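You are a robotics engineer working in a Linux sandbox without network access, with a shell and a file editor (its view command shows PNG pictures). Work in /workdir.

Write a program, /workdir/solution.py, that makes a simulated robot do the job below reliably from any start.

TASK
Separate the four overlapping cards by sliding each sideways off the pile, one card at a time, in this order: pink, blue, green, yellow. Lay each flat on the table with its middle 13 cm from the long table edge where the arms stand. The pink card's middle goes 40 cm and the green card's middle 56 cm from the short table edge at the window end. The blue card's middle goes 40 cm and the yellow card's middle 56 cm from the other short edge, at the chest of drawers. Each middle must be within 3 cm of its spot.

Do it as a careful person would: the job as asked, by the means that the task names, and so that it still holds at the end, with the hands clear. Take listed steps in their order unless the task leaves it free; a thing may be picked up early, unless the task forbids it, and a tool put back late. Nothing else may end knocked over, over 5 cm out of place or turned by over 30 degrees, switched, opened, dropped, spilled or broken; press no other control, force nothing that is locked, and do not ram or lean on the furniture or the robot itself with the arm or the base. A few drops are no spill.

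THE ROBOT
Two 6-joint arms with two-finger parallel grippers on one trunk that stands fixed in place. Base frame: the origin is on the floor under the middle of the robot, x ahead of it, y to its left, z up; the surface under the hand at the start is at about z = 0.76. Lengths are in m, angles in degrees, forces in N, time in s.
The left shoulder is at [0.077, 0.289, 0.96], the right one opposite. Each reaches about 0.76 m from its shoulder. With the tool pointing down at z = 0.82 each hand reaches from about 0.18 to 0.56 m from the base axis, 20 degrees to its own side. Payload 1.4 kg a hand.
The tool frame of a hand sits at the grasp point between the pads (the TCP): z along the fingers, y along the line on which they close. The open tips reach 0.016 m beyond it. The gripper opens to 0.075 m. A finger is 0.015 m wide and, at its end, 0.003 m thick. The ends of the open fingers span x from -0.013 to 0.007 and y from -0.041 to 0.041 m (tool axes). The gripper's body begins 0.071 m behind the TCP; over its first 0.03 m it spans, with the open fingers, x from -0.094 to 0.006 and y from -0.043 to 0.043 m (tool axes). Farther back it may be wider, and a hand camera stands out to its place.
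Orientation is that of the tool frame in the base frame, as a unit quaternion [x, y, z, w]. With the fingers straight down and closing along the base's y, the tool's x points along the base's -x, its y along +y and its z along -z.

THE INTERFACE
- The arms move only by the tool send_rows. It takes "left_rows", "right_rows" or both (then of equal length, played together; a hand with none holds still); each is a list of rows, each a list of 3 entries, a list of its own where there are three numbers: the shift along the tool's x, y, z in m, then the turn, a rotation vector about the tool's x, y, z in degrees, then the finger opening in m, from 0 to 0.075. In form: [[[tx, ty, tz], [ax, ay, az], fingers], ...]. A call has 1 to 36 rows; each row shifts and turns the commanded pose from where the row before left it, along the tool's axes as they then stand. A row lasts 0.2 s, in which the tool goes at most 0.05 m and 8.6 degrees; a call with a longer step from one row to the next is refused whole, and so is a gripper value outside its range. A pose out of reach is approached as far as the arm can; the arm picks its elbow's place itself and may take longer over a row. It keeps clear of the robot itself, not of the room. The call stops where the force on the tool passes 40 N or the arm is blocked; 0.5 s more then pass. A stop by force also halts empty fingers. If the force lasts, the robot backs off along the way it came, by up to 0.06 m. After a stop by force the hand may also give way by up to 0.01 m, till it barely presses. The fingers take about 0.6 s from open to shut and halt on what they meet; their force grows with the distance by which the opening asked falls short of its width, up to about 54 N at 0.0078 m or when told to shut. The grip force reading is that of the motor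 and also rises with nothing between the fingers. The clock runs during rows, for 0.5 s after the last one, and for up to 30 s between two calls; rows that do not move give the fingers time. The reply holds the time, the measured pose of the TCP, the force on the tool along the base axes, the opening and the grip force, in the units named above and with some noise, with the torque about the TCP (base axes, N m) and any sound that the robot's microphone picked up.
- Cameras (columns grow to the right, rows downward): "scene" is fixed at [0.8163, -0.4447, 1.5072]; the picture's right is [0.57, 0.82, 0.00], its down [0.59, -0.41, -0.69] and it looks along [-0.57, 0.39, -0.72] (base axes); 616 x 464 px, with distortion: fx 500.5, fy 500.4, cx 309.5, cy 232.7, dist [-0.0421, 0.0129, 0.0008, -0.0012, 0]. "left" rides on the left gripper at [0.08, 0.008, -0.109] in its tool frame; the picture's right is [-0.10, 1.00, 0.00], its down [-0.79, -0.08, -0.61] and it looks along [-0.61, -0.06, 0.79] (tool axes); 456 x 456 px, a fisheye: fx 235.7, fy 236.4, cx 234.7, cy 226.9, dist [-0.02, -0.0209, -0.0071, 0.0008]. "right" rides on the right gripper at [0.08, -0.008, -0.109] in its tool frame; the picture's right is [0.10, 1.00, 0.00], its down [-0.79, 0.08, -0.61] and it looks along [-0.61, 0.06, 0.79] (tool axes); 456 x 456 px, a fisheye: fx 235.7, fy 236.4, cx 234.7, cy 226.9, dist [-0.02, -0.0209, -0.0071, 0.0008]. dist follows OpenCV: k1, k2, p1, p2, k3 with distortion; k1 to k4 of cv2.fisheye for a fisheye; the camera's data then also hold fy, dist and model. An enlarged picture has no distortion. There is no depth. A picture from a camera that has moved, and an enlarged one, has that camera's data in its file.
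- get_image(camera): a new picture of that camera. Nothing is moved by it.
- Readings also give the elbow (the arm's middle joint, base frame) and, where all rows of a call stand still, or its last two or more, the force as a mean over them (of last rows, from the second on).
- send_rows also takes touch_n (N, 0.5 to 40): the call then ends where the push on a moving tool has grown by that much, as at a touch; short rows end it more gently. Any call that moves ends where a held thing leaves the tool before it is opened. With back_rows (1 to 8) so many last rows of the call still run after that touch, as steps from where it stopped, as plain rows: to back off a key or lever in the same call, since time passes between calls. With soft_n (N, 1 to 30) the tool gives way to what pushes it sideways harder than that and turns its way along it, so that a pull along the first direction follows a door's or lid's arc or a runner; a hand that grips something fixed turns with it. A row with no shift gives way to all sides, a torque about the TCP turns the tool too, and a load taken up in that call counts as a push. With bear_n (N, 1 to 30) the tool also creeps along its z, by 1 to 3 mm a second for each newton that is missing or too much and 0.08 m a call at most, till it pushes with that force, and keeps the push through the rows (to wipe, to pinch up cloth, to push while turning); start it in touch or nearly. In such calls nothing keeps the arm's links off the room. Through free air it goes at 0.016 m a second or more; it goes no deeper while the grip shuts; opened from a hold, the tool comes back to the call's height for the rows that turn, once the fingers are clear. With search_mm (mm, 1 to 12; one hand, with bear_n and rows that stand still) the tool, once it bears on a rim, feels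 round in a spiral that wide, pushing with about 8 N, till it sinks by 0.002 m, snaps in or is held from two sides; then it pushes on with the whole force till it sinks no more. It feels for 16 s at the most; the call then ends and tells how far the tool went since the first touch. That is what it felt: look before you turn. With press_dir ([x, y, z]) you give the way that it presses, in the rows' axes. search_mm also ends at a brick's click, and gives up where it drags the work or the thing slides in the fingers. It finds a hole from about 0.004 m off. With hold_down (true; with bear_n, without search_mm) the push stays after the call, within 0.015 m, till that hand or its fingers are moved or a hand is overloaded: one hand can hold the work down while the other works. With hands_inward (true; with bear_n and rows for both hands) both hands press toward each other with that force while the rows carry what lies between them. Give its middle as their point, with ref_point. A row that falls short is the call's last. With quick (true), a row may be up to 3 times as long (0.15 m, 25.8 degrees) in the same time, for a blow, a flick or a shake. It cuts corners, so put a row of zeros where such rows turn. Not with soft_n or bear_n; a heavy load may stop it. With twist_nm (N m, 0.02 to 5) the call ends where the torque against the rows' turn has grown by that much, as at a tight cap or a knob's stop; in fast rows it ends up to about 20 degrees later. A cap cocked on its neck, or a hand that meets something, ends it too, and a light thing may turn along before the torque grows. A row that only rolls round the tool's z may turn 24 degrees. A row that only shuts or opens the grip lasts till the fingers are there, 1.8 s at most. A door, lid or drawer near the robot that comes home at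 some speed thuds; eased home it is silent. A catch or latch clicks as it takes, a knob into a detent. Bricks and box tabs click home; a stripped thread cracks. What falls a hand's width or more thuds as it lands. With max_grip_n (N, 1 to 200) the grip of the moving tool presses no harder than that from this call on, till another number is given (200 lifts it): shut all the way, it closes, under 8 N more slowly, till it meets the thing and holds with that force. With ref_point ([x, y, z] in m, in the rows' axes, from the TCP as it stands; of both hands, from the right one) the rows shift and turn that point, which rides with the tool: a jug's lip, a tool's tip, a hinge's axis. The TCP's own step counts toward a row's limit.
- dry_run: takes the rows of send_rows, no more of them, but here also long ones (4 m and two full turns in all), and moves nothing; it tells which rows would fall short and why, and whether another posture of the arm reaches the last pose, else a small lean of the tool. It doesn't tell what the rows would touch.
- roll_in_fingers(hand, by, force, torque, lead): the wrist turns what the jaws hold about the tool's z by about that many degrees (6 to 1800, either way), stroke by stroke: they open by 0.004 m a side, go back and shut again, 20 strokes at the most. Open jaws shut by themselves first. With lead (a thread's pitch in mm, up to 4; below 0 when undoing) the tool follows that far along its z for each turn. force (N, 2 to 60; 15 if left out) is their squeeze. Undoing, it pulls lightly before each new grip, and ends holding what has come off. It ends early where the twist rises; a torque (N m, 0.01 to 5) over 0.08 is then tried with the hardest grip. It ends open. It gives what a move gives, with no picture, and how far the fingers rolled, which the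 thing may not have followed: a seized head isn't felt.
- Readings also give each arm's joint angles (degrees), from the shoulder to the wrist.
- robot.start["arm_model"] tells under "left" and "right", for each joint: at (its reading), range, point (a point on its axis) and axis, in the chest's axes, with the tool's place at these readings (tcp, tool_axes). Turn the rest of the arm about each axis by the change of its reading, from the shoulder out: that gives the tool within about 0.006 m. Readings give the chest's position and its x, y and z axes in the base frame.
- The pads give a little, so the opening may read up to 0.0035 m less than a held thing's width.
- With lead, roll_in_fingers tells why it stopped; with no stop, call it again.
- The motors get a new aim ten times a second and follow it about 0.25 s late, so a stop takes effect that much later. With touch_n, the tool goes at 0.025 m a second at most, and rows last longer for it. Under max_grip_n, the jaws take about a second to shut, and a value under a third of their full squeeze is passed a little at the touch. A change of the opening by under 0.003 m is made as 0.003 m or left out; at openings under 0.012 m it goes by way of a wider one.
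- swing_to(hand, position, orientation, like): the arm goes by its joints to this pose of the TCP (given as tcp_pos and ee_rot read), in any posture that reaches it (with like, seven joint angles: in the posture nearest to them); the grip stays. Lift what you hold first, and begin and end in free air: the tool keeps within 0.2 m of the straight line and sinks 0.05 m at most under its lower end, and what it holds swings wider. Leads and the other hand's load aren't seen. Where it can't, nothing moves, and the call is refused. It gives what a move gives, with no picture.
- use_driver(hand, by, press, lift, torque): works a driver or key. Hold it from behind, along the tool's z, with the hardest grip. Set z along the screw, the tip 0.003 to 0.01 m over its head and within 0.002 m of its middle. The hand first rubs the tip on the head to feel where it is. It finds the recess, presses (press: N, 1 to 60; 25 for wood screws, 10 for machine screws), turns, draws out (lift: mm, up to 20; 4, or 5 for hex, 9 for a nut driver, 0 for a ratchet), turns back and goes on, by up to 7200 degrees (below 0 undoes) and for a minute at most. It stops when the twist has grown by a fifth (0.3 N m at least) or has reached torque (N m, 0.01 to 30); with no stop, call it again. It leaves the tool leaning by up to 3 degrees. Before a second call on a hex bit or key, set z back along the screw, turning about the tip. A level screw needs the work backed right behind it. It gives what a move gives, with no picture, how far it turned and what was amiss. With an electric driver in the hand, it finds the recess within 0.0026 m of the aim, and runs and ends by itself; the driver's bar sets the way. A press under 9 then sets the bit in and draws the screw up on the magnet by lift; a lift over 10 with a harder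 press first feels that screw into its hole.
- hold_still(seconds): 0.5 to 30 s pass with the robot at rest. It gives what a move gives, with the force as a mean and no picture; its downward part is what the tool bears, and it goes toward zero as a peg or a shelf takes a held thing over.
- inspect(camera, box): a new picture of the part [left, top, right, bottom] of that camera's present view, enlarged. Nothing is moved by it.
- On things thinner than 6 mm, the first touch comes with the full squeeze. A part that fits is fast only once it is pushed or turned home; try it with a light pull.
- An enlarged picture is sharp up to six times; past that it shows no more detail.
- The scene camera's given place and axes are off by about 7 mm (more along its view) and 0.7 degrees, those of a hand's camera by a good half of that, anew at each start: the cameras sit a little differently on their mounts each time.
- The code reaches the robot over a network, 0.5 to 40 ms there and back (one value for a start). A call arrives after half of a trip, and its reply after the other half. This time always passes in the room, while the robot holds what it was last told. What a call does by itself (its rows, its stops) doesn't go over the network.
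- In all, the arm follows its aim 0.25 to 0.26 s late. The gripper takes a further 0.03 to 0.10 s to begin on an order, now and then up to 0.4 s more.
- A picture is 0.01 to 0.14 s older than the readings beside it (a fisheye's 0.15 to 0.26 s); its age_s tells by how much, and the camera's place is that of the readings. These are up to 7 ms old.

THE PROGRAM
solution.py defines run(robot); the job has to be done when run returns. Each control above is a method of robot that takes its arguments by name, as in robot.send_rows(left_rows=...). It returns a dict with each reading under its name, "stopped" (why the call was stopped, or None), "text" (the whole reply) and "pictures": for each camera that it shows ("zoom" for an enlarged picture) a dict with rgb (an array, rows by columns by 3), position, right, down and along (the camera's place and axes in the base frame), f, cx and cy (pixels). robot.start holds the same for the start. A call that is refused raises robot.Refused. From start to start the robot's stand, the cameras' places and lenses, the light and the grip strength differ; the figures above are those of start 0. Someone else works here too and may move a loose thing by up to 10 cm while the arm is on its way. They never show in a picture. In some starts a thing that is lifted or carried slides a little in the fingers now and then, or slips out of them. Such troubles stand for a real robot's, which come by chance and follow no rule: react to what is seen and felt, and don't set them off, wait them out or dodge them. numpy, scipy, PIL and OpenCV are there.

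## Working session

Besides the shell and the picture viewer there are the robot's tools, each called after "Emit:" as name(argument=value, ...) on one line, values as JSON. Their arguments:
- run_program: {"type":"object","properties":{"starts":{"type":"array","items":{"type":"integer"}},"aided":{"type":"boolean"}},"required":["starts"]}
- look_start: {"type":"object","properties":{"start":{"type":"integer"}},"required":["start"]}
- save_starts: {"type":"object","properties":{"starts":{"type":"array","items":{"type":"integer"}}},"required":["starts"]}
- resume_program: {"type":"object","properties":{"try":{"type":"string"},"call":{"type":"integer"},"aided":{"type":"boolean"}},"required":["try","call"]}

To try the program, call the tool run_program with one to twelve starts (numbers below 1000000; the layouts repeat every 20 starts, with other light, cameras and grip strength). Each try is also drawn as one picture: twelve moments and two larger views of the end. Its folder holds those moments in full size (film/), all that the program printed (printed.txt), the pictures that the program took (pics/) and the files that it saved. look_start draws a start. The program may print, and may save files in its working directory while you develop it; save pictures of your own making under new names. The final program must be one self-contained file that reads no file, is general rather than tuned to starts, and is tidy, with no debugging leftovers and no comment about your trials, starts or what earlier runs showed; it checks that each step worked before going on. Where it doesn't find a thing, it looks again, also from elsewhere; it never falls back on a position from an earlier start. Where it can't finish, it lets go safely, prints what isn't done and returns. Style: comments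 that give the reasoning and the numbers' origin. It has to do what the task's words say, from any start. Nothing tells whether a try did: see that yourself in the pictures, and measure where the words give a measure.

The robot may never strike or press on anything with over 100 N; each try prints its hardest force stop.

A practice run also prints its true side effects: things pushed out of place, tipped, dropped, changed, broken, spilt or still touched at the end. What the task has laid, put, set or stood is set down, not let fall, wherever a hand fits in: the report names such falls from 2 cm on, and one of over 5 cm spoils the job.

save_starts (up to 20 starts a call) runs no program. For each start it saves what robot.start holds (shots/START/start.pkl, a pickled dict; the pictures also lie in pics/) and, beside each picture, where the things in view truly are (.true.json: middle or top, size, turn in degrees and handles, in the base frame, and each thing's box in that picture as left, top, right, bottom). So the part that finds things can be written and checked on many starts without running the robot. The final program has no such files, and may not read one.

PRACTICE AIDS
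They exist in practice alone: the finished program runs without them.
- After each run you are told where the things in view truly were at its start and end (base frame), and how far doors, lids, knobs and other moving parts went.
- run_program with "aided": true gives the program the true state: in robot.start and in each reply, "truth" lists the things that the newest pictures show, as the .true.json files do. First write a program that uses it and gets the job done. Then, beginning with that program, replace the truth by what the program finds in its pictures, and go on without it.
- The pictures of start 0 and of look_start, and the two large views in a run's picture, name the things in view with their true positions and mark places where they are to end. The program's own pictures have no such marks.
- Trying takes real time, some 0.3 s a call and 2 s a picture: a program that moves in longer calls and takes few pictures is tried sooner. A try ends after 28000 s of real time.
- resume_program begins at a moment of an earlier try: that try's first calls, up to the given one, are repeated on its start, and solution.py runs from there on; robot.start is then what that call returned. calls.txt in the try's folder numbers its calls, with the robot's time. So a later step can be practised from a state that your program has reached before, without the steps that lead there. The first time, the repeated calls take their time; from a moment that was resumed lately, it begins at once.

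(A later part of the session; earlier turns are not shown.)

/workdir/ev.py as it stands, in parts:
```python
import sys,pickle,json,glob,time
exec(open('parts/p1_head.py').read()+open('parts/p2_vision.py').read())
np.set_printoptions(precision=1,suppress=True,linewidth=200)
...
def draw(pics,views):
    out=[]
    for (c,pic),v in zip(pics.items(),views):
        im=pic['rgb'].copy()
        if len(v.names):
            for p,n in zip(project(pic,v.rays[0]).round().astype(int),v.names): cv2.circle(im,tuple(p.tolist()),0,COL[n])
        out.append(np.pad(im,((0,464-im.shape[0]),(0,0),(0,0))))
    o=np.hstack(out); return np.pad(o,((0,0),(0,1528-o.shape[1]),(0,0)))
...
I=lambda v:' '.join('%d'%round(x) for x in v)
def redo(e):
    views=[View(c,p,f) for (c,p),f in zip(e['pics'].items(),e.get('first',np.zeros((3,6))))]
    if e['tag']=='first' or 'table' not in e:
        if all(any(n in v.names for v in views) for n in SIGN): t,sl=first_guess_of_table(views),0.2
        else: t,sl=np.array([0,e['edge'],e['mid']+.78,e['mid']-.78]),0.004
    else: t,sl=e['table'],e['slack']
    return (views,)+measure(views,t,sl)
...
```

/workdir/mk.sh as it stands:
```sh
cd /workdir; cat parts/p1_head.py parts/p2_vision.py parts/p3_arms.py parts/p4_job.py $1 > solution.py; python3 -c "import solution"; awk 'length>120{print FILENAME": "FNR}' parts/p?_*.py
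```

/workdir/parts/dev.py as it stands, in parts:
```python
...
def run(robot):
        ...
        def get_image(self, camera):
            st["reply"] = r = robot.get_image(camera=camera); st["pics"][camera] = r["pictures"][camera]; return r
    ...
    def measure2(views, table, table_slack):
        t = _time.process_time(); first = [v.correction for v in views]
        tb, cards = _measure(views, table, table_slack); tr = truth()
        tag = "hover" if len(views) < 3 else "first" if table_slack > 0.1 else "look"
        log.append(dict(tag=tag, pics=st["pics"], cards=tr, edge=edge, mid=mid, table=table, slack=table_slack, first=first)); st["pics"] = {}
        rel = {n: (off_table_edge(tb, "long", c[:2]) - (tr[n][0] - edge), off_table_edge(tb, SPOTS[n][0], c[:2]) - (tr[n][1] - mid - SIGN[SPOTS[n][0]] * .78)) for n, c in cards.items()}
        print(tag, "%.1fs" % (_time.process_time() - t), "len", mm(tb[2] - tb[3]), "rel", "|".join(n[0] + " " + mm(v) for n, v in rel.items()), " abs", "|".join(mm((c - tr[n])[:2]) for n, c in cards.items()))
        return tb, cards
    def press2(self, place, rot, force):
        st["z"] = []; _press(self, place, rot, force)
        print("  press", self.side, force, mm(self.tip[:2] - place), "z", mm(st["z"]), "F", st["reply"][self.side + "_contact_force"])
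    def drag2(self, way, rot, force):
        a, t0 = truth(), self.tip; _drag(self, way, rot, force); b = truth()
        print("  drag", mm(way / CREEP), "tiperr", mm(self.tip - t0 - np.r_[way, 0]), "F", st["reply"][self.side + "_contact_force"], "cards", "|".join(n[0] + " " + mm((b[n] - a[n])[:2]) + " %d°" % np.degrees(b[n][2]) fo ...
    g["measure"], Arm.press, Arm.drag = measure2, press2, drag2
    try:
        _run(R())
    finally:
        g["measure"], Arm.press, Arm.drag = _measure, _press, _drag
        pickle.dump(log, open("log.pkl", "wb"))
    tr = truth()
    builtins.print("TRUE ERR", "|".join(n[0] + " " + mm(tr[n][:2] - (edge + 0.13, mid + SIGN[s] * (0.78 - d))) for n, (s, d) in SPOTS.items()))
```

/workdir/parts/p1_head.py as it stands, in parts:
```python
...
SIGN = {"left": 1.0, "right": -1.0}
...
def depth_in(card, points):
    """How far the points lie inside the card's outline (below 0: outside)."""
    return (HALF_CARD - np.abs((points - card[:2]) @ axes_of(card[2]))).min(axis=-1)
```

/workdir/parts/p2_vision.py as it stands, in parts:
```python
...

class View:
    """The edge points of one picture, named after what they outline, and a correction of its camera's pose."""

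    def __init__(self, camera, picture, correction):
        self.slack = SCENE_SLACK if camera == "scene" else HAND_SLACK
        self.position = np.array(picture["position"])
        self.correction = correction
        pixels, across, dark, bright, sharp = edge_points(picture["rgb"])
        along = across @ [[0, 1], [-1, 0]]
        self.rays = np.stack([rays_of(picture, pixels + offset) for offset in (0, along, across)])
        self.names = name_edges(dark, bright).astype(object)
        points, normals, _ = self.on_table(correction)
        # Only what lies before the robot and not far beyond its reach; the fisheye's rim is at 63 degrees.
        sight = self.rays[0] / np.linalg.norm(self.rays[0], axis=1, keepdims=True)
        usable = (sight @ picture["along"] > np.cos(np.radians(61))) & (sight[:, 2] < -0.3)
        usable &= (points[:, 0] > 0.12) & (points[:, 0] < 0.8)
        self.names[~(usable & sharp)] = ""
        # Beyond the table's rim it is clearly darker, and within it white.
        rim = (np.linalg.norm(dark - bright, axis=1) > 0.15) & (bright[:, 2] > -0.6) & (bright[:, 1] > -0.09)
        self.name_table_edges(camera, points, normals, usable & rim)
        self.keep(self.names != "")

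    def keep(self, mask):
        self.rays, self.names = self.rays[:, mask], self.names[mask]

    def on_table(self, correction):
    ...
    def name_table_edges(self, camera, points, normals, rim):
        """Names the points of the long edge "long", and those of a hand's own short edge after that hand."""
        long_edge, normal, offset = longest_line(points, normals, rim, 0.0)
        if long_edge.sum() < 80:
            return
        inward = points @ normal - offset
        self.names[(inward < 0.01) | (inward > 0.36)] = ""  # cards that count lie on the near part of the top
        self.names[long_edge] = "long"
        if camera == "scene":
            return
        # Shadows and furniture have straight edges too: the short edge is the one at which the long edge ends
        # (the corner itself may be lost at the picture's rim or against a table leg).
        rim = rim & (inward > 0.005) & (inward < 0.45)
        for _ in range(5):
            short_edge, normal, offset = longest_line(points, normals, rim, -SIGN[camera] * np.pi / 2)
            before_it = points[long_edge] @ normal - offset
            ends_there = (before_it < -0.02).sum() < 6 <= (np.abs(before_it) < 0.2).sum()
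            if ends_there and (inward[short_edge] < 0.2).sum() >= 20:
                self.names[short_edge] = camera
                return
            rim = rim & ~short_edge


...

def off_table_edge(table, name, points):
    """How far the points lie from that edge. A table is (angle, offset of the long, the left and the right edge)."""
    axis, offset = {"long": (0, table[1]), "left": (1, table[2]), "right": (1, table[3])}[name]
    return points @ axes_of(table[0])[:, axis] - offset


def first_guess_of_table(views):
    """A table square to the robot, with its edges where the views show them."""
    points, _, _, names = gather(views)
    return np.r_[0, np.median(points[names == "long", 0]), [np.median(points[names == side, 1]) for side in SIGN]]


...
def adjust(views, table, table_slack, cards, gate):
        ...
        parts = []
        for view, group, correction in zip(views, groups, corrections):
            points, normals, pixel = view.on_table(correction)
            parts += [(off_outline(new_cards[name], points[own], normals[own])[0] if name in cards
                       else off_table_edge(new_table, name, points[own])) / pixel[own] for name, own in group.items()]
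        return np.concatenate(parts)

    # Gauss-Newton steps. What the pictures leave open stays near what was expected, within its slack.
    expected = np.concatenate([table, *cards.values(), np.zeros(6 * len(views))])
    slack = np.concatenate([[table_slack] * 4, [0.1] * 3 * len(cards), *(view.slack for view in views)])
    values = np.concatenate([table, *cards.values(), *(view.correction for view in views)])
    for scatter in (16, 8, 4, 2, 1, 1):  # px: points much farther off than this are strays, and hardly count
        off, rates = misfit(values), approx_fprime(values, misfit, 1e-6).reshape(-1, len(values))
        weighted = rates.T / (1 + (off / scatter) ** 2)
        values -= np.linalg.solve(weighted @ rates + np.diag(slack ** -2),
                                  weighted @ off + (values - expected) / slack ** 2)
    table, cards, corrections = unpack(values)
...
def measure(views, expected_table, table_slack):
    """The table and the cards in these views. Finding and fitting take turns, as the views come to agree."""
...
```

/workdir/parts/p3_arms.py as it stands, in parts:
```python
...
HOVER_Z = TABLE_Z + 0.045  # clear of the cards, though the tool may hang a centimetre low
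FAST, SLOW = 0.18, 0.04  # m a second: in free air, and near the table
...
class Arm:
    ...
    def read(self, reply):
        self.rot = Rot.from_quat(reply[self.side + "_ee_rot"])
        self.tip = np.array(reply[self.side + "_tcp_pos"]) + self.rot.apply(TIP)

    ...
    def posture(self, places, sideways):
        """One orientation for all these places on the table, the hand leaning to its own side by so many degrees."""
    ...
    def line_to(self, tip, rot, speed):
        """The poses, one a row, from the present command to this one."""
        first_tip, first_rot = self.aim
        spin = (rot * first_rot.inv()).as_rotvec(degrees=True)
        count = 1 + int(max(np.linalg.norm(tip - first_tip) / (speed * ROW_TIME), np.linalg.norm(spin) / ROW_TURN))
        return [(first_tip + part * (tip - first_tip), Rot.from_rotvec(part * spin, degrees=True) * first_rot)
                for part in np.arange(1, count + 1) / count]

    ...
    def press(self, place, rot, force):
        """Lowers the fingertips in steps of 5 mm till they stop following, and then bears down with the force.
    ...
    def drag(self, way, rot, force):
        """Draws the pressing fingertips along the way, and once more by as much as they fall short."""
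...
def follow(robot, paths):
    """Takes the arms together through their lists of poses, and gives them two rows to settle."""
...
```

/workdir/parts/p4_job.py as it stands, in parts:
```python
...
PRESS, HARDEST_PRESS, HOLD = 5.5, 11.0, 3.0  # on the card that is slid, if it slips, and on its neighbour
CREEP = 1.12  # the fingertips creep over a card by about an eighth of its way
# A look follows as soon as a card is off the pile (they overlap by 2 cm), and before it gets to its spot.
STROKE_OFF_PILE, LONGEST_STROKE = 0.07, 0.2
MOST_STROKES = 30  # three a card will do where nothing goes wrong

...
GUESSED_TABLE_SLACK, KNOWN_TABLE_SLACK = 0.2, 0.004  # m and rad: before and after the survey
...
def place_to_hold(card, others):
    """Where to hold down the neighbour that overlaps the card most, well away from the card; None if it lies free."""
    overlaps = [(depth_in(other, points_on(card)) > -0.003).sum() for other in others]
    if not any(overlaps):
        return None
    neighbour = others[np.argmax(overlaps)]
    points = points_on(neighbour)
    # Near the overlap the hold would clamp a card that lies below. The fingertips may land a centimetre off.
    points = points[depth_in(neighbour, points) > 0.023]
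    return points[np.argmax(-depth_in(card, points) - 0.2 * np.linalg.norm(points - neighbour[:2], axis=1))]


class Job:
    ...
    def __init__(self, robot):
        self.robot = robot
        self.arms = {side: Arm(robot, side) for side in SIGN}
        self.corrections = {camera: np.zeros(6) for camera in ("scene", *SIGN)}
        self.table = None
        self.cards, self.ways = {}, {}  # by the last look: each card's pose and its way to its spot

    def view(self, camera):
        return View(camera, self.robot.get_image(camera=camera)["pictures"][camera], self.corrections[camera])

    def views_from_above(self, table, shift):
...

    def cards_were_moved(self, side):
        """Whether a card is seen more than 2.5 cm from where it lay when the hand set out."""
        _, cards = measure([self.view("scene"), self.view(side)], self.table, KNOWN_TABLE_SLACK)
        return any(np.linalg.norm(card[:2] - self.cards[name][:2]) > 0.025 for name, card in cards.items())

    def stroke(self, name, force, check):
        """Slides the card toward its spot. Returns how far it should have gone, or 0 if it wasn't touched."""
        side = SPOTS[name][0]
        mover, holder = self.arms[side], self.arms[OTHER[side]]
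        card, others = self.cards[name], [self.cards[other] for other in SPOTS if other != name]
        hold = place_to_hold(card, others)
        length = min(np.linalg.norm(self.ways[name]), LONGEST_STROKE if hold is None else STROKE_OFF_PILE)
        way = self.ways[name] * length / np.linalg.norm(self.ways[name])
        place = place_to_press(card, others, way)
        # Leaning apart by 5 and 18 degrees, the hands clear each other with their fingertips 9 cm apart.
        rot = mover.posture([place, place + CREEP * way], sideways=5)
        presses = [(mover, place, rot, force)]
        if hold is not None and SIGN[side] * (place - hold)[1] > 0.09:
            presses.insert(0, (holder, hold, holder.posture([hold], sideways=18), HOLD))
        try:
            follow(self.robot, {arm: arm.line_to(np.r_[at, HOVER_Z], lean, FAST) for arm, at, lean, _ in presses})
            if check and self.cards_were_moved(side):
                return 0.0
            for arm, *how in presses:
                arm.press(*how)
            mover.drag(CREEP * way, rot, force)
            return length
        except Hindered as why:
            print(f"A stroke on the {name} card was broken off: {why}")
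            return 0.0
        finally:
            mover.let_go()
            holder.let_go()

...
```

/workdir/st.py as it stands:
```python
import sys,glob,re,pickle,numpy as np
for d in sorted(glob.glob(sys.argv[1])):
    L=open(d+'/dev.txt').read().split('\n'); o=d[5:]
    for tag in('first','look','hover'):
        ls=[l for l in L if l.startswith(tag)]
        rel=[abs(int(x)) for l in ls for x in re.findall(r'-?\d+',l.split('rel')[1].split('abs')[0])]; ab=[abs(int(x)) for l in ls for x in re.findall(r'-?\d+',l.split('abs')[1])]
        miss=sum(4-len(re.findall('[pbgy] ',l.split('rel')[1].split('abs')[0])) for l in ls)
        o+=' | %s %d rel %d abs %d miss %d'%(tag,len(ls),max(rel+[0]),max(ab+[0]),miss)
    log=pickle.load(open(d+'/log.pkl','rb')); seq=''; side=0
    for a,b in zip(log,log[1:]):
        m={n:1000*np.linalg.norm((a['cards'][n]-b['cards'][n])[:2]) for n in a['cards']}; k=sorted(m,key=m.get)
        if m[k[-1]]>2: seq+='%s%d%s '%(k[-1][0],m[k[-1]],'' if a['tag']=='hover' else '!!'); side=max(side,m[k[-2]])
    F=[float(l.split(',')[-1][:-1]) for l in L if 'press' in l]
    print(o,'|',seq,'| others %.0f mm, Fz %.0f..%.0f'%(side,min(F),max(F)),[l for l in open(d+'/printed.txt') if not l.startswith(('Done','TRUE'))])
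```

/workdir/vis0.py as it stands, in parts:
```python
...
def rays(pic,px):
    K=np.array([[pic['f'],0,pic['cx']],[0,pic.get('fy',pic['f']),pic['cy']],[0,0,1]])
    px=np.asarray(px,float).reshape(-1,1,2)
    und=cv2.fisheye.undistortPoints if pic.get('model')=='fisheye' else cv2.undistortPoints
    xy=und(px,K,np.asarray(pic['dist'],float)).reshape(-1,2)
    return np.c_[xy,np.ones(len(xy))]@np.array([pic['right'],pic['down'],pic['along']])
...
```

Emit:
run_program(starts=[7,4,10,11,15], aided=true)

```text
start 7: the program ran to its end; ended at 271 s after 152 calls; force stops 0; side effects: none; picture: runs/012_start7/film.png
truly, at the start (base frame, m): blank card middle [0.49, 0.08, 0.76], turned -90.0 degrees; front table strip top [0.495, -0.05, 0.76], turned -90.0 degrees; blank card middle [0.49, -0.175, 0.761], turned -90.0 degrees; blank card middle [0.51, -0.005, 0.761], turned -90.0 degrees; blank card middle [0.51, -0.09, 0.761], turned -90.0 degrees
truly, at the end (base frame, m): blank card middle [0.493, 0.329, 0.76], turned -87.0 degrees; front table strip top [0.495, -0.05, 0.76], turned -90.0 degrees; blank card middle [0.491, -0.427, 0.76], turned -93.0 degrees; blank card middle [0.491, 0.173, 0.76], turned -88.0 degrees; blank card middle [0.499, -0.27, 0.76], turned -91.0 degrees; label strip middle [0.642, -0.487, 0.76], its own corners [[0.645, -0.451, 0.761], [0.63, -0.522, 0.761], [0.639, -0.524, 0.761], [0.654, -0.452, 0.761]], 100% lying open; label strip middle [0.674, -0.502, 0.761], its own corners [[0.665, -0.468, 0.762], [0.674, -0.537, 0.762], [0.683, -0.536, 0.762], [0.674, -0.467, 0.762]], 100% lying open; label strip middle [0.702, -0.491, 0.761], its own corners [[0.703, -0.456, 0.762], [0.692, -0.525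, 0.763], [0.701, -0.526, 0.763], [0.712, -0.457, 0.762]], 100% lying open; blank card middle [0.75, 0.465, 0.76], turned -86.0 degrees; label strip middle [0.73, -0.513, 0.76], its own corners [[0.716, -0.478, 0.761], [0.735, -0.551, 0.761], [0.743, -0.548, 0.761], [0.725, -0.476, 0.761]], 100% lying open; clip tray middle [0.695, -0.65, 0.768], turned -90.0 degrees; label strip middle [0.762, -0.506, 0.761], its own corners [[0.741, -0.475, 0.761], [0.775, -0.542, 0.761], [0.783, -0.537, 0.761], [0.749, -0.471, 0.761]], 100% lying open; blank card middle [0.74, 0.615, 0.76], turned -97.0 degrees
truly, parts that move: first lower clip tongue turns from 0 (shut) to 28 (open) degrees: -0 at the start, -0 to -0 on the way, -0 at the end; loose clip tongue turns from 0 (shut) to 28 (open) degrees: -0 at the start, -0 to -0 on the way, -0 at the end; loose clip tongue turns from 0 (shut) to 28 (open) degrees: -0 at the start, -0 to -0 on the way, -0 at the end; loose clip tongue turns from 0 (shut) to 28 (open) degrees: -0 at the start, -0 to -0 on the way, -0 at the end; loose clip tongue turns from 0 (shut) to 28 (open) degrees: -0 at the start, -0 to -0 on the way, -0 at the end
Done: the pink card is 0.3 cm from its spot.
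Done: the blue card is 0.6 cm from its spot.
Done: the green card is 0.5 cm from its spot.
Done: the yellow card is 0.4 cm from its spot.
TRUE ERR p -2 -1|b -4 3|g -4 3|y 4 0

start 4: the program ran to its end; ended at 228 s after 136 calls; force stops 0; side effects: none; picture: runs/012_start4/film.png
truly, at the start (base frame, m): blank card middle [0.49, 0.13, 0.76], turned -90.0 degrees; front table strip top [0.495, 0.0, 0.76], turned -90.0 degrees; blank card middle [0.49, -0.125, 0.761], turned -90.0 degrees; blank card middle [0.51, 0.045, 0.761], turned -90.0 degrees; blank card middle [0.51, -0.04, 0.761], turned -90.0 degrees; label strip middle [0.642, -0.437, 0.76], its own corners [[0.645, -0.401, 0.761], [0.63, -0.472, 0.761], [0.639, -0.474, 0.761], [0.654, -0.402, 0.761]], 100% lying open
truly, at the end (base frame, m): blank card middle [0.493, 0.38, 0.76], turned -90.0 degrees; front table strip top [0.495, 0.0, 0.76], turned -90.0 degrees; blank card middle [0.498, -0.384, 0.76], turned -90.0 degrees; blank card middle [0.493, 0.221, 0.76], turned -84.0 degrees; blank card middle [0.497, -0.224, 0.76], turned -93.0 degrees; label strip middle [0.642, -0.437, 0.76], its own corners [[0.645, -0.401, 0.761], [0.63, -0.472, 0.761], [0.639, -0.474, 0.761], [0.654, -0.402, 0.761]], 100% lying open; label strip middle [0.674, -0.452, 0.761], its own corners [[0.665, -0.418, 0.762], [0.674, -0.487, 0.762], [0.683, -0.486, 0.762], [0.674, -0.417, 0.762]], 100% lying open; label strip middle [0.702, -0.441, 0.761], its own corners [[0.703, -0.406, 0.762], [0.692, -0.475, 0.763], [0.701, -0.476, 0.763], [0.712, -0.407, 0.762]], 100% lying open; label strip middle [0.73, -0.463, 0.76], its own corners [[0.716, -0.428, 0.761], [0.735, -0.501, 0.761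], [0.743, -0.498, 0.761], [0.725, -0.426, 0.761]], 100% lying open; clip tray middle [0.695, -0.6, 0.768], turned -90.0 degrees; blank card middle [0.75, 0.515, 0.76], turned -86.0 degrees; label strip middle [0.762, -0.456, 0.761], its own corners [[0.741, -0.425, 0.761], [0.775, -0.492, 0.761], [0.783, -0.487, 0.761], [0.749, -0.421, 0.761]], 100% lying open; blending brush middle [0.772, -0.329, 0.772], turned 4.0 degrees; label strip middle [0.808, -0.486, 0.761], its own corners [[0.813, -0.453, 0.763], [0.795, -0.517, 0.763], [0.803, -0.519, 0.763], [0.821, -0.456, 0.763]], 100% lying open; blank card middle [0.74, 0.665, 0.76], turned -97.0 degrees; blending brush middle [0.779, -0.303, 0.772], turned 5.0 degrees
truly, parts that move: loose clip tongue turns from 0 (shut) to 28 (open) degrees: -0 at the start, -0 to -0 on the way, -0 at the end; loose clip tongue turns from 0 (shut) to 28 (open) degrees: -0 at the start, -0 to -0 on the way, -0 at the end; loose clip tongue turns from 0 (shut) to 28 (open) degrees: -0 at the start, -0 to -0 on the way, -0 at the end; loose clip tongue turns from 0 (shut) to 28 (open) degrees: -0 at the start, -0 to -0 on the way, -0 at the end
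Done: the pink card is 0.2 cm from its spot.
Done: the blue card is 0.8 cm from its spot.
Done: the green card is 0.3 cm from its spot.
Done: the yellow card is 0.7 cm from its spot.
TRUE ERR p -2 0|b 3 -4|g -2 1|y 2 -4

start 10: the program ran to its end; ended at 279 s after 173 calls; force stops 0; side effects: none; picture: runs/012_start10/film.png
truly, at the start (base frame, m): blank card middle [0.34, 0.13, 0.76], turned -90.0 degrees; front table strip top [0.345, 0.0, 0.76], turned -90.0 degrees; blank card middle [0.34, -0.125, 0.761], turned -90.0 degrees; blank card middle [0.36, 0.045, 0.761], turned -90.0 degrees; blank card middle [0.36, -0.04, 0.761], turned -90.0 degrees; blending brush middle [0.625, -0.179, 0.772], turned 9.0 degrees; blending brush middle [0.637, -0.21, 0.772], turned -5.0 degrees; blending brush middle [0.628, -0.244, 0.772], turned -1.0 degrees; blending brush middle [0.626, -0.273, 0.772], turned 1.0 degrees; blending brush middle [0.672, -0.055, 0.781], turned -1.0 degrees; blending brush middle [0.629, -0.303, 0.772], turned 5.0 degrees; sixth lower clip tongue middle [0.704, -0.057, 0.776], turned to -0.0 degrees (shut 0.0, open 28.0); blending brush middle [0.679, -0.02, 0.781], turned 2.0 degrees; blending brush middle [0.622, -0.329, 0.772], turned 4.0 degrees; label strip middle [0.492, -0.437, 0.76], its own corners [[0.495, -0.4, 0.761], [0.48, -0.472, 0.761], [0.489, -0.474, 0.761], [0.504, -0.402, 0.761]], 100% lying open; label strip middle [0.524, -0.452, 0.761], its own corners [[0.515, -0.418, 0.762], [0.524, -0.487, 0.762], [0.533, -0.486, 0.762], [0.524, -0.417, 0.762]], 100% lying open
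truly, at the end (base frame, m): blank card middle [0.345, 0.386, 0.76], turned -92.0 degrees; front table strip top [0.345, 0.0, 0.76], turned -90.0 degrees; blank card middle [0.342, -0.374, 0.76], turned -93.0 degrees; blank card middle [0.345, 0.226, 0.76], turned -84.0 degrees; blank card middle [0.347, -0.213, 0.76], turned -93.0 degrees; label strip middle [0.492, -0.437, 0.76], its own corners [[0.495, -0.4, 0.761], [0.48, -0.472, 0.761], [0.489, -0.474, 0.761], [0.504, -0.402, 0.761]], 100% lying open; label strip middle [0.524, -0.452, 0.761], its own corners [[0.515, -0.418, 0.762], [0.524, -0.487, 0.762], [0.533, -0.486, 0.762], [0.524, -0.417, 0.762]], 100% lying open; label strip middle [0.552, -0.441, 0.761], its own corners [[0.553, -0.406, 0.762], [0.542, -0.475, 0.763], [0.551, -0.476, 0.763], [0.562, -0.407, 0.762]], 100% lying open; adhesive clip middle [0.531, -0.598, 0.765], turned -10.0 degrees; label strip middle [0.58, -0.463, 0.76], its own corners [[0.566, -0.428, 0.761], [0.585, -0.501, 0.761], [0.593, -0.498, 0.761], [0.575, -0.426, 0.761]], 100% lying open; clip tray middle [0.545, -0.6, 0.768], turned -90.0 degrees; label strip middle [0.612, -0.456, 0.761], its own corners [[0.591, -0.425, 0.761], [0.625, -0.492, 0.761], [0.633, -0.487, 0.761], [0.599, -0.421, 0.761]], 100% lying open; blank card middle [0.6, 0.515, 0.76], turned -86.0 degrees; blending brush middle [0.622, -0.329, 0.772], turned 4.0 degrees; label strip middle [0.658, -0.486, 0.761], its own corners [[0.663, -0.453, 0.763], [0.645, -0.516, 0.763], [0.653, -0.519, 0.763], [0.671, -0.456, 0.763]], 100% lying open; blending brush middle [0.629, -0.303, 0.772], turned 5.0 degrees
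truly, parts that move: sixth lower clip tongue turns from 0 (shut) to 28 (open) degrees: -0 at the start, -0 to -0 on the way, -0 at the end; loose clip tongue turns from 0 (shut) to 28 (open) degrees: -0 at the start, -0 to -0 on the way, -0 at the end; loose clip tongue turns from 0 (shut) to 28 (open) degrees: -0 at the start, -0 to -0 on the way, -0 at the end; loose clip tongue turns from 0 (shut) to 28 (open) degrees: -0 at the start, -0 to -0 on the way, -0 at the end; loose clip tongue turns from 0 (shut) to 28 (open) degrees: -0 at the start, -0 to -0 on the way, -0 at the end
Done: the pink card is 0.8 cm from its spot.
Done: the blue card is 0.4 cm from its spot.
Done: the green card is 0.8 cm from its spot.
Done: the yellow card is 0.5 cm from its spot.
TRUE ERR p 0 6|b -3 6|g 0 6|y 2 7

start 11: the program ran to its end; ended at 264 s after 149 calls; force stops 0; side effects: none; picture: runs/012_start11/film.png
truly, at the start (base frame, m): blank card middle [0.44, 0.13, 0.76], turned -90.0 degrees; front table strip top [0.445, 0.0, 0.76], turned -90.0 degrees; blank card middle [0.44, -0.125, 0.761], turned -90.0 degrees; blank card middle [0.46, 0.045, 0.761], turned -90.0 degrees; blank card middle [0.46, -0.04, 0.761], turned -90.0 degrees; label strip middle [0.592, -0.437, 0.76], its own corners [[0.595, -0.4, 0.761], [0.58, -0.472, 0.761], [0.589, -0.474, 0.761], [0.604, -0.402, 0.761]], 100% lying open; blending brush middle [0.725, -0.179, 0.772], turned 9.0 degrees; blending brush middle [0.728, -0.244, 0.772], turned -1.0 degrees; blending brush middle [0.737, -0.21, 0.772], turned -5.0 degrees; blending brush middle [0.726, -0.273, 0.772], turned 1.0 degrees; label strip middle [0.624, -0.452, 0.761], its own corners [[0.615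, -0.418, 0.762], [0.624, -0.487, 0.762], [0.633, -0.486, 0.762], [0.624, -0.417, 0.762]], 100% lying open; blending brush middle [0.729, -0.303, 0.772], turned 5.0 degrees; label strip middle [0.652, -0.441, 0.761], its own corners [[0.653, -0.406, 0.762], [0.642, -0.475, 0.763], [0.651, -0.476, 0.763], [0.662, -0.407, 0.762]], 100% lying open; blending brush middle [0.722, -0.329, 0.772], turned 4.0 degrees
truly, at the end (base frame, m): blank card middle [0.44, 0.376, 0.76], turned -89.0 degrees; front table strip top [0.445, 0.0, 0.76], turned -90.0 degrees; blank card middle [0.449, -0.381, 0.76], turned -107.0 degrees; blank card middle [0.45, 0.222, 0.76], turned -86.0 degrees; blank card middle [0.445, -0.221, 0.76], turned -106.0 degrees; label strip middle [0.592, -0.437, 0.76], its own corners [[0.595, -0.4, 0.761], [0.58, -0.472, 0.761], [0.589, -0.474, 0.761], [0.604, -0.402, 0.761]], 100% lying open; label strip middle [0.624, -0.452, 0.761], its own corners [[0.615, -0.418, 0.762], [0.624, -0.487, 0.762], [0.633, -0.486, 0.762], [0.624, -0.417, 0.762]], 100% lying open; label strip middle [0.652, -0.441, 0.761], its own corners [[0.653, -0.406, 0.762], [0.642, -0.475, 0.763], [0.651, -0.476, 0.763], [0.662, -0.407, 0.762]], 100% lying open; adhesive clip middle [0.631, -0.598, 0.765], turned -10.0 degrees; label strip middle [0.68, -0.463, 0.76], its own corners [[0.666, -0.428, 0.761], [0.685, -0.501, 0.761], [0.693, -0.498, 0.761], [0.675, -0.426, 0.761]], 100% lying open; clip tray middle [0.645, -0.6, 0.768], turned -90.0 degrees; adhesive clip middle [0.662, -0.601, 0.765], turned 5.0 degrees; blank card middle [0.7, 0.515, 0.76], turned -86.0 degrees; blending brush middle [0.722, -0.329, 0.772], turned 4.0 degrees; blending brush middle [0.729,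 -0.303, 0.772], turned 5.0 degrees; blending brush middle [0.744, -0.353, 0.772], turned 7.0 degrees
truly, parts that move: first lower clip tongue turns from 0 (shut) to 28 (open) degrees: -0 at the start, -0 to -0 on the way, -0 at the end; loose clip tongue turns from 0 (shut) to 28 (open) degrees: -0 at the start, -0 to -0 on the way, -0 at the end; loose clip tongue turns from 0 (shut) to 28 (open) degrees: -0 at the start, -0 to -0 on the way, -0 at the end; loose clip tongue turns from 0 (shut) to 28 (open) degrees: -0 at the start, -0 to -0 on the way, -0 at the end
Done: the pink card is 0.8 cm from its spot.
Done: the blue card is 0.5 cm from its spot.
Done: the green card is 0.5 cm from its spot.
Done: the yellow card is 0.3 cm from its spot.
TRUE ERR p -5 -4|b 4 -1|g 5 2|y 0 -1

start 15: the program ran to its end; ended at 259 s after 153 calls; force stops 0; side effects: none; picture: runs/012_start15/film.png
truly, at the start (base frame, m): blank card middle [0.49, 0.08, 0.76], turned -90.0 degrees; front table strip top [0.495, -0.05, 0.76], turned -90.0 degrees; blank card middle [0.49, -0.175, 0.761], turned -90.0 degrees; blank card middle [0.51, -0.005, 0.761], turned -90.0 degrees; blank card middle [0.51, -0.09, 0.761], turned -90.0 degrees; blank card middle [0.75, 0.465, 0.76], turned -86.0 degrees; blank card middle [0.74, 0.615, 0.76], turned -97.0 degrees
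truly, at the end (base frame, m): blank card middle [0.494, 0.327, 0.76], turned -89.0 degrees; front table strip top [0.495, -0.05, 0.76], turned -90.0 degrees; blank card middle [0.492, -0.424, 0.76], turned -91.0 degrees; blank card middle [0.494, 0.171, 0.76], turned -89.0 degrees; blank card middle [0.502, -0.268, 0.76], turned -90.0 degrees; label strip middle [0.642, -0.487, 0.76], its own corners [[0.645, -0.451, 0.761], [0.63, -0.522, 0.761], [0.639, -0.524, 0.761], [0.654, -0.452, 0.761]], 100% lying open; label strip middle [0.674, -0.502, 0.761], its own corners [[0.665, -0.468, 0.762], [0.674, -0.537, 0.762], [0.683, -0.536, 0.762], [0.674, -0.467, 0.762]], 100% lying open; label strip middle [0.702, -0.491, 0.761], its own corners [[0.703, -0.456, 0.762], [0.692, -0.525, 0.763], [0.701, -0.526, 0.763], [0.712, -0.457, 0.762]], 100% lying open; blank card middle [0.75, 0.465, 0.76], turned -86.0 degrees; adhesive clip middle [0.681, -0.648, 0.765], turned -10.0 degrees; adhesive clip middle [0.707, -0.618, 0.765], turned -78.0 degrees; label strip middle [0.73, -0.513, 0.76], its own corners [[0.716, -0.478, 0.761], [0.735, -0.551, 0.761], [0.743, -0.548, 0.761], [0.725, -0.476, 0.761]], 100% lying open; clip tray middle [0.695, -0.65, 0.768], turned -90.0 degrees; adhesive clip middle [0.712, -0.651, 0.765], turned 5.0 degrees; adhesive clip middle [0.706, -0.68, 0.765], turned -110.0 degrees; label strip middle [0.762, -0.506, 0.761], its own corners [[0.741, -0.475, 0.761], [0.775, -0.542, 0.761], [0.783, -0.537, 0.761], [0.749, -0.471, 0.761]], 100% lying open
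truly, parts that move: fourth lower clip tongue turns from 0 (shut) to 28 (open) degrees: -0 at the start, -0 to -0 on the way, -0 at the end; fifth lower clip tongue turns from 0 (shut) to 28 (open) degrees: -0 at the start, -0 to -0 on the way, -0 at the end; sixth lower clip tongue turns from 0 (shut) to 28 (open) degrees: -0 at the start, -0 to -0 on the way, -0 at the end; third lower clip tongue turns from 0 (shut) to 28 (open) degrees: -0 at the start, -0 to -0 on the way, -0 at the end; second lower clip tongue turns from 0 (shut) to 28 (open) degrees: -0 at the start, -0 to -0 on the way, -0 at the end; first lower clip tongue turns from 0 (shut) to 28 (open) degrees: -0 at the start, -0 to -0 on the way, -0 at the end; loose clip tongue turns from 0 (shut) to 28 (open) degrees: -0 at the start, -0 to -0 on the way, -0 at the end; loose clip tongue turns from 0 (shut) to 28 (open) degrees: -0 at the start, -0 to -0 on the way, -0 at the end
Done: the pink card is 0.3 cm from its spot.
Done: the blue card is 0.5 cm from its spot.
Done: the green card is 0.3 cm from its spot.
Done: the yellow card is 0.7 cm from its spot.
TRUE ERR p -1 -3|b -3 6|g -1 1|y 7 2
```

```bash
cd /workdir && python3 st.py 'runs/012*'; cat > hold.sh <<'E'
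grep -H -B2 "drag.* -\?\(70\|69\) tip" runs/$1*/dev.txt | grep -v '^--' | sed 's/runs...._start//; s/.dev.txt.//; s/  */ /g; s/tiperr.*cards//; s/F \[.*, /F/' | paste - - - | sed 's/\t[0-9]* / /g; s/press //g' | cut -c1-170
E
sh hold.sh 012
```

```text
012_start10 | first 2 rel 6 abs 3 miss 0 | look 10 rel 5 abs 5 miss 0 | hover 9 rel 15 abs 8 miss 0 | p71 p185 b72 b194 b18 g73 g106 y191 y16  | others 1 mm, Fz 2..6 []
012_start11 | first 2 rel 22 abs 23 miss 0 | look 9 rel 4 abs 4 miss 0 | hover 8 rel 17 abs 10 miss 0 | p68 p178 y81 b70 b105 g183 g17 y111  | others 80 mm, Fz 3..7 []
012_start15 | first 2 rel 10 abs 9 miss 0 | look 10 rel 5 abs 12 miss 0 | hover 8 rel 24 abs 16 miss 1 | p68 p178 b70 b179 g68!! g110 y179 y18  | others 2 mm, Fz 2..7 []
012_start4 | first 2 rel 7 abs 2 miss 0 | look 8 rel 5 abs 4 miss 0 | hover 7 rel 9 abs 8 miss 0 | p66 p184 b70 b189 g68 g107 y184  | others 2 mm, Fz 2..6 []
012_start7 | first 2 rel 12 abs 5 miss 0 | look 10 rel 2 abs 6 miss 0 | hover 8 rel 20 abs 24 miss 0 | p72 p177 b69 b183 g69!! g109 y181 y15  | others 1 mm, Fz 2..7 []
10 right 3.0 -4 -2 z 10 5 0 -1 -1 F3.7] left 5.5 -4 2 z 11 5 1 1 1 F5.4] drag 1 70  p 1 71 -4°
10 left 3.0 1 3 z 10 5 3 3 3 F2.3] right 5.5 -4 -2 z 11 6 1 -1 -1 -1 F4.8] drag 2 -70  b 2 -72 -1°
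10 right 3.0 -2 -2 z 12 7 2 -1 -2 -2 F3.2] left 5.5 -2 2 z 11 6 1 1 1 F5.4] drag -6 70  g -5 72 5°
11 right 3.0 -1 -4 z 9 4 2 1 2 F2.8] left 5.5 -3 0 z 10 6 3 3 3 F5.7] drag 1 70  p -2 67 -1°
11 left 3.0 0 5 z 10 9 9 F2.9] right 5.5 0 -1 z 11 5 1 1 0 F6.2] drag 2 -70  b 7 -80 -14°|g -1 -8 3°|y 27 -78 -13°
11 left 3.0 1 1 z 16 15 15 F3.0] right 5.5 -3 -2 z 10 6 1 0 0 F4.6] drag 0 -70  b 0 -68 -14°
15 right 3.0 -1 -2 z 11 7 7 7 F3.0] left 5.5 -4 1 z 12 7 3 2 2 F5.5] drag 2 70  p 0 68 -2°
15 left 3.0 -2 -1 z 11 9 8 9 F2.3] right 5.5 -2 1 z 11 7 3 2 2 F6.6] drag 1 -70  b -3 -69 1°
15 right 3.0 -3 -2 z 10 5 4 4 F3.4] left 5.5 -3 -1 z 10 6 6 5 F6.6] drag -6 70  g -4 68 -1°
4 right 3.0 1 0 z 10 5 2 2 2 F3.4] left 5.5 -3 0 z 10 6 2 2 2 F5.9] drag 1 70  p 0 65 -3°
4 left 3.0 1 0 z 10 8 7 7 F1.6] right 5.5 -4 -1 z 7 3 1 1 1 F6.3] drag 2 -70  b 3 -70 2°
4 right 3.0 -1 -2 z 10 6 2 2 2 F3.5] left 5.5 -2 1 z 8 5 4 3 F5.6] drag -6 70  g -6 66 4°
7 right 3.0 -2 0 z 10 7 6 6 F4.4] left 5.5 -1 0 z 13 7 4 3 3 F5.4] drag 2 70  p 0 71 0°
7 left 3.0 2 3 z 13 13 12 F1.7] right 5.5 -4 3 z 9 5 2 2 2 F5.7] drag 1 -70  b -4 -69 1°
7 right 3.0 -2 -3 z 10 6 3 3 3 F3.2] left 5.5 -1 1 z 11 9 8 7 F5.6] drag -5 70  g -6 69 0°
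```

```bash
cd /workdir && cat > tipoff.py <<'E'
from ev import *
# true fingertip minus read fingertip, from the fitted pose of the hand's camera at each hover
for f in sorted(glob.glob(sys.argv[1])):
    o=[]
    for e in [e for e in pickle.load(open(f,'rb')) if e['tag']=='hover'][:6]:
        views,table,cards=redo(e)
        shift=np.mean([(cards[n]-e['cards'][n])[:2] for n in cards],0)
        for (c,p),v in list(zip(e['pics'].items(),views))[1:]:
            sg=SIGN[c]; A=np.array([[-.1*sg,1,0],[-.79,-.08*sg,-.61],[-.61,-.06*sg,.79]]); B=np.array([p['right'],p['down'],p['along']])
            d=(A@np.array([-.08,-.008*sg,.125]))@B
            o.append(c[0]+' '+I(1000*(v.correction[:3]+Rot.from_rotvec(v.correction[3:]).apply(d)-d-np.r_[shift,0]))+' (%.0f°)'%np.degrees(np.linalg.norm(v.correction[3:])))
    print(f[5:-8],' | '.join(o))
E
python3 tipoff.py 'runs/012*/log.pkl'; ls runs/012_start11/film; grep -n "" runs/012_start11/calls.txt | sed -n '44,66p' | cut -d: -f2 | tr '\n' ';'
```

```text
012_start10 l 4 -1 2 (3°) | l -1 2 0 (0°) | r -6 3 4 (3°) | r -5 2 5 (3°) | r -1 4 0 (0°) | l -1 4 0 (0°)
012_start11 l 5 9 -9 (5°) | l 4 5 -8 (4°) | r -2 -3 1 (2°) | r -1 -3 2 (2°) | r 0 7 0 (0°) | l 8 13 -10 (5°)
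012_start15 l 3 8 8 (3°) | l 2 5 9 (3°) | r -5 -3 -8 (4°) | r -5 -1 -6 (4°) | l -3 -2 0 (0°) | l 5 6 0 (0°)
012_start4 l -1 1 0 (3°) | l -1 0 1 (3°) | r -2 -1 -1 (2°) | r -2 -1 0 (2°) | l -2 7 0 (0°) | l -2 7 0 (0°)
012_start7 l 0 7 -6 (4°) | l -1 5 -6 (4°) | r -3 0 1 (4°) | r -3 2 2 (5°) | l -8 3 0 (0°) | l -4 6 0 (0°)
00_0s.png
01_12s.png
02_32s.png
03_57s.png
04_79s.png
05_92s.png
06_122s.png
07_144s.png
08_177s.png
09_207s.png
10_235s.png
11_264s.png
44 74.9 s send_rows;45 76.7 s send_rows;46 78.6 s send_rows;47 78.6 s get_image;48 78.8 s get_image;49 78.9 s get_image;50 86.2 s send_rows;51 86.2 s get_image;52 86.4 s get_image;53 91.2 s send_rows;54 92.3 s send_rows;55 93.4 s send_rows;56 95.6 s send_rows;57 96.7 s send_rows;58 97.8 s send_rows;59 99.0 s send_rows;60 100.3 s send_rows;61 103.8 s send_rows;62 105.6 s send_rows;63 107.3 s send_rows;64 108.7 s send_rows;65 110.2 s send_rows;66 113.9 s send_rows;
```

```bash
cd /workdir && python3 - <<'E'
from ev import *
log=pickle.load(open('runs/012_start11/log.pkl','rb')); h=[e for e in log if e['tag']=='hover']
a=cv2.imread('runs/012_start11/film/05_92s.png')[...,::-1]; print(a.shape)
e=h[4]; views,table,cards=redo(e); d=draw(e['pics'],views)[:,:1072]
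a=cv2.resize(a,(616,464))
cv2.imwrite('v/a.png',np.hstack([a[:,80:536],d])[...,::-1])
E
```

```text
(400, 640, 3)
```

View /workdir/v/a.png

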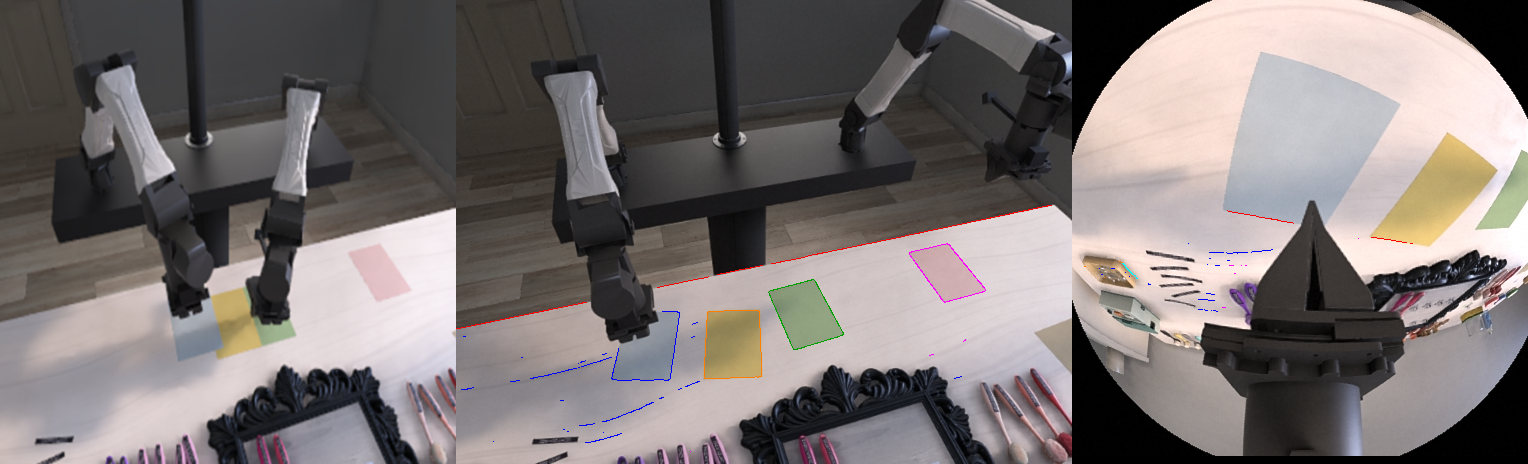

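```bash
cd /workdir && grep -h "drag" runs/012*/dev.txt | awk '($3>100||$3<-100){printf "%s/%s/%s ", $3,$6,$15}'; echo; python3 - <<'E'
s=open('parts/p2_vision.py').read()
def rep(a,b):
    global s
    assert s.count(a)==1,a
    s=s.replace(a,b)
rep("def __init__(self, camera, picture, correction):","def __init__(self, camera, picture, correction, table):")
rep("        self.correction = correction\n        pixels","        self.correction = self.expected = correction\n        pixels")
rep('''        self.name_table_edges(camera, points, normals, usable & rim)
        self.keep(self.names != "")

    def keep(self, mask):
        self.rays, self.names = self.rays[:, mask], self.names[mask]
''','''        if table is not None:
            # 6 cm allow for the camera's error. The cards lie in the near part of the top, other things behind.
            inward, *from_ends = (off_table_edge(table, name, points) for name in ("long", *SIGN))
            rim &= np.abs([inward, *from_ends]).min(0) < 0.06
            self.names[(inward < -0.03) | (inward > 0.36)] = ""
        self.name_table_edges(camera, points, normals, usable & rim)
        self.rays, self.names = self.rays[:, self.names != ""], self.names[self.names != ""]

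    def error_at(self, point):
        """How far a point that rides with the camera truly lies from where it is read."""
        lever = point - self.position
        return self.correction[:3] + Rot.from_rotvec(self.correction[3:]).apply(lever) - lever
''')
rep('''        self.names[(inward < 0.01) | (inward > 0.36)] = ""  # cards that count lie on the near part of the top
''','')
rep("np.zeros(6 * len(views))])","*(view.expected for view in views)])")
# the table's helper goes before its first use
i,j=s.index('def off_table_edge('),s.index('def first_guess_of_table(')
f=s[i:j]; s=s[:i]+s[j:]
rep('class View:',f+'class View:')
open('parts/p2_vision.py','w').write(s)

s=open('parts/p4_job.py').read()
rep('''        return View(camera, self.robot.get_image(camera=camera)["pictures"][camera], self.corrections[camera])
''','''        picture = self.robot.get_image(camera=camera)["pictures"][camera]
        return View(camera, picture, self.corrections[camera], self.table)
''')
i,j=s.index('    def cards_were_moved('),s.index('    def stroke(')
s=s[:i]+'''    def close_up(self, arms):
        """With these hands over the cards: how far a card has been moved since the look, and the fingertips' errors.

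        The fingertips lie up to 15 mm from where they are read. A hand's camera rides with them, and shows that."""
        views = {camera: self.view(camera) for camera in ("scene", *(arm.side for arm in arms))}
        _, cards = measure(views.values(), self.table, KNOWN_TABLE_SLACK)
        shifts = [card[:2] - self.cards[name][:2] for name, card in cards.items()] or [np.zeros(2)]
        drift = np.median(shifts, axis=0)  # what all cards share is a shift of the whole fit
        errors = {arm: (views[arm.side].error_at(arm.tip)[:2] - drift).clip(-0.02, 0.02) for arm in arms}
        return np.linalg.norm(shifts, axis=1).max(), errors

'''+s[j:]
i,j=s.index('        presses = [(mover'),s.index('            mover.drag(')
s=s[:i]+'''        presses = {}
        if hold is not None and SIGN[side] * (place - hold)[1] > 0.09:
            presses[holder] = hold, holder.posture([hold], sideways=18), HOLD
        presses[mover] = place, rot, force
        try:
            follow(self.robot, {arm: arm.line_to(np.r_[at, HOVER_Z], lean, FAST)
                                for arm, (at, lean, _) in presses.items()})
            moved_by, errors = self.close_up(presses)
            if check and moved_by > 0.025:  # a half hidden card may seem to have moved by its overlap
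                return 0.0
            for arm, (at, lean, load) in presses.items():
                arm.press(at - errors[arm], lean, load)
'''+s[j:]
rep('''    # Near the overlap the hold would clamp a card that lies below. The fingertips may land a centimetre off.
    points = points[depth_in(neighbour, points) > 0.023]
''','''    # Near the overlap the hold would clamp a card that lies below, and near the outline it might miss.
    points = points[depth_in(neighbour, points) > 0.03]
''')
rep("0.07, 0.2\n","0.05, 0.22\n")
rep("CREEP = 1.12  # the fingertips creep over a card by about an eighth of its way","CREEP = 1.09  # the fingertips creep over a card by about a tenth of its way")
open('parts/p4_job.py','w').write(s)

s=open('parts/dev.py').read()
rep('tag = "hover" if len(views) < 3 else','tag = "hover" if __import__("sys")._getframe(1).f_code.co_name == "close_up" else')
rep('''        print("  press"''','''        st.setdefault("touch", []).append(robot.get_image(camera=self.side)["pictures"][self.side]["rgb"][90:290, 110:350]) if force < 4 else 0
        print("  press"''')
rep('''        pickle.dump(log''','''        if "touch" in st: cv2.imwrite("touch.png", np.hstack(st["touch"][:3])[..., ::-1])
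        pickle.dump(log''')
open('parts/dev.py','w').write(s)
s=open('ev.py').read()
rep("views=[View(c,p,f) for","views=[View(c,p,f,None if e['tag']=='first' else e.get('table')) for")
open('ev.py','w').write(s)
E
sed -i 's/70\\|69/50\\|49/' hold.sh; python3 tipoff.py 'runs/012*/log.pkl'; sh mk.sh parts/dev.py
```

```text
175/9/185 -183/-7/-194 -181/-6/-190 183/8/177 -103/-5/-106 185/8/182 -102/-2/-102 178/9/177 -183/-8/-179 108/5/110 -177/-9/-177 181/7/184 -184/-5/-189 105/5/107 -179/-3/-184 178/10/177 -186/-4/-183 107/4/108 -180/-7/-180 
012_start10 l 4 -1 2 (3°) | l 3 -2 3 (3°) | r -6 3 4 (3°) | r -5 1 5 (3°) | r -4 -5 4 (3°) | l 3 -3 2 (3°)
012_start11 l 5 9 -9 (5°) | l 4 5 -8 (4°) | r -1 -3 1 (2°) | r -1 -3 2 (2°) | r 0 -5 2 (2°) | l 8 13 -10 (5°)
012_start15 l 3 8 8 (3°) | l 2 5 9 (3°) | r -4 -3 -8 (4°) | r -5 -1 -6 (4°) | l -1 8 6 (3°) | l 2 7 8 (3°)
012_start4 l -1 1 0 (3°) | l -1 0 1 (3°) | r -2 -1 -1 (2°) | r -1 -1 0 (2°) | l 0 2 -1 (3°) | l 0 1 0 (3°)
012_start7 l 0 7 -6 (4°) | l -1 5 -6 (4°) | r -3 0 1 (4°) | r -3 2 2 (5°) | l 1 7 -10 (4°) | l 0 7 -8 (4°)
```

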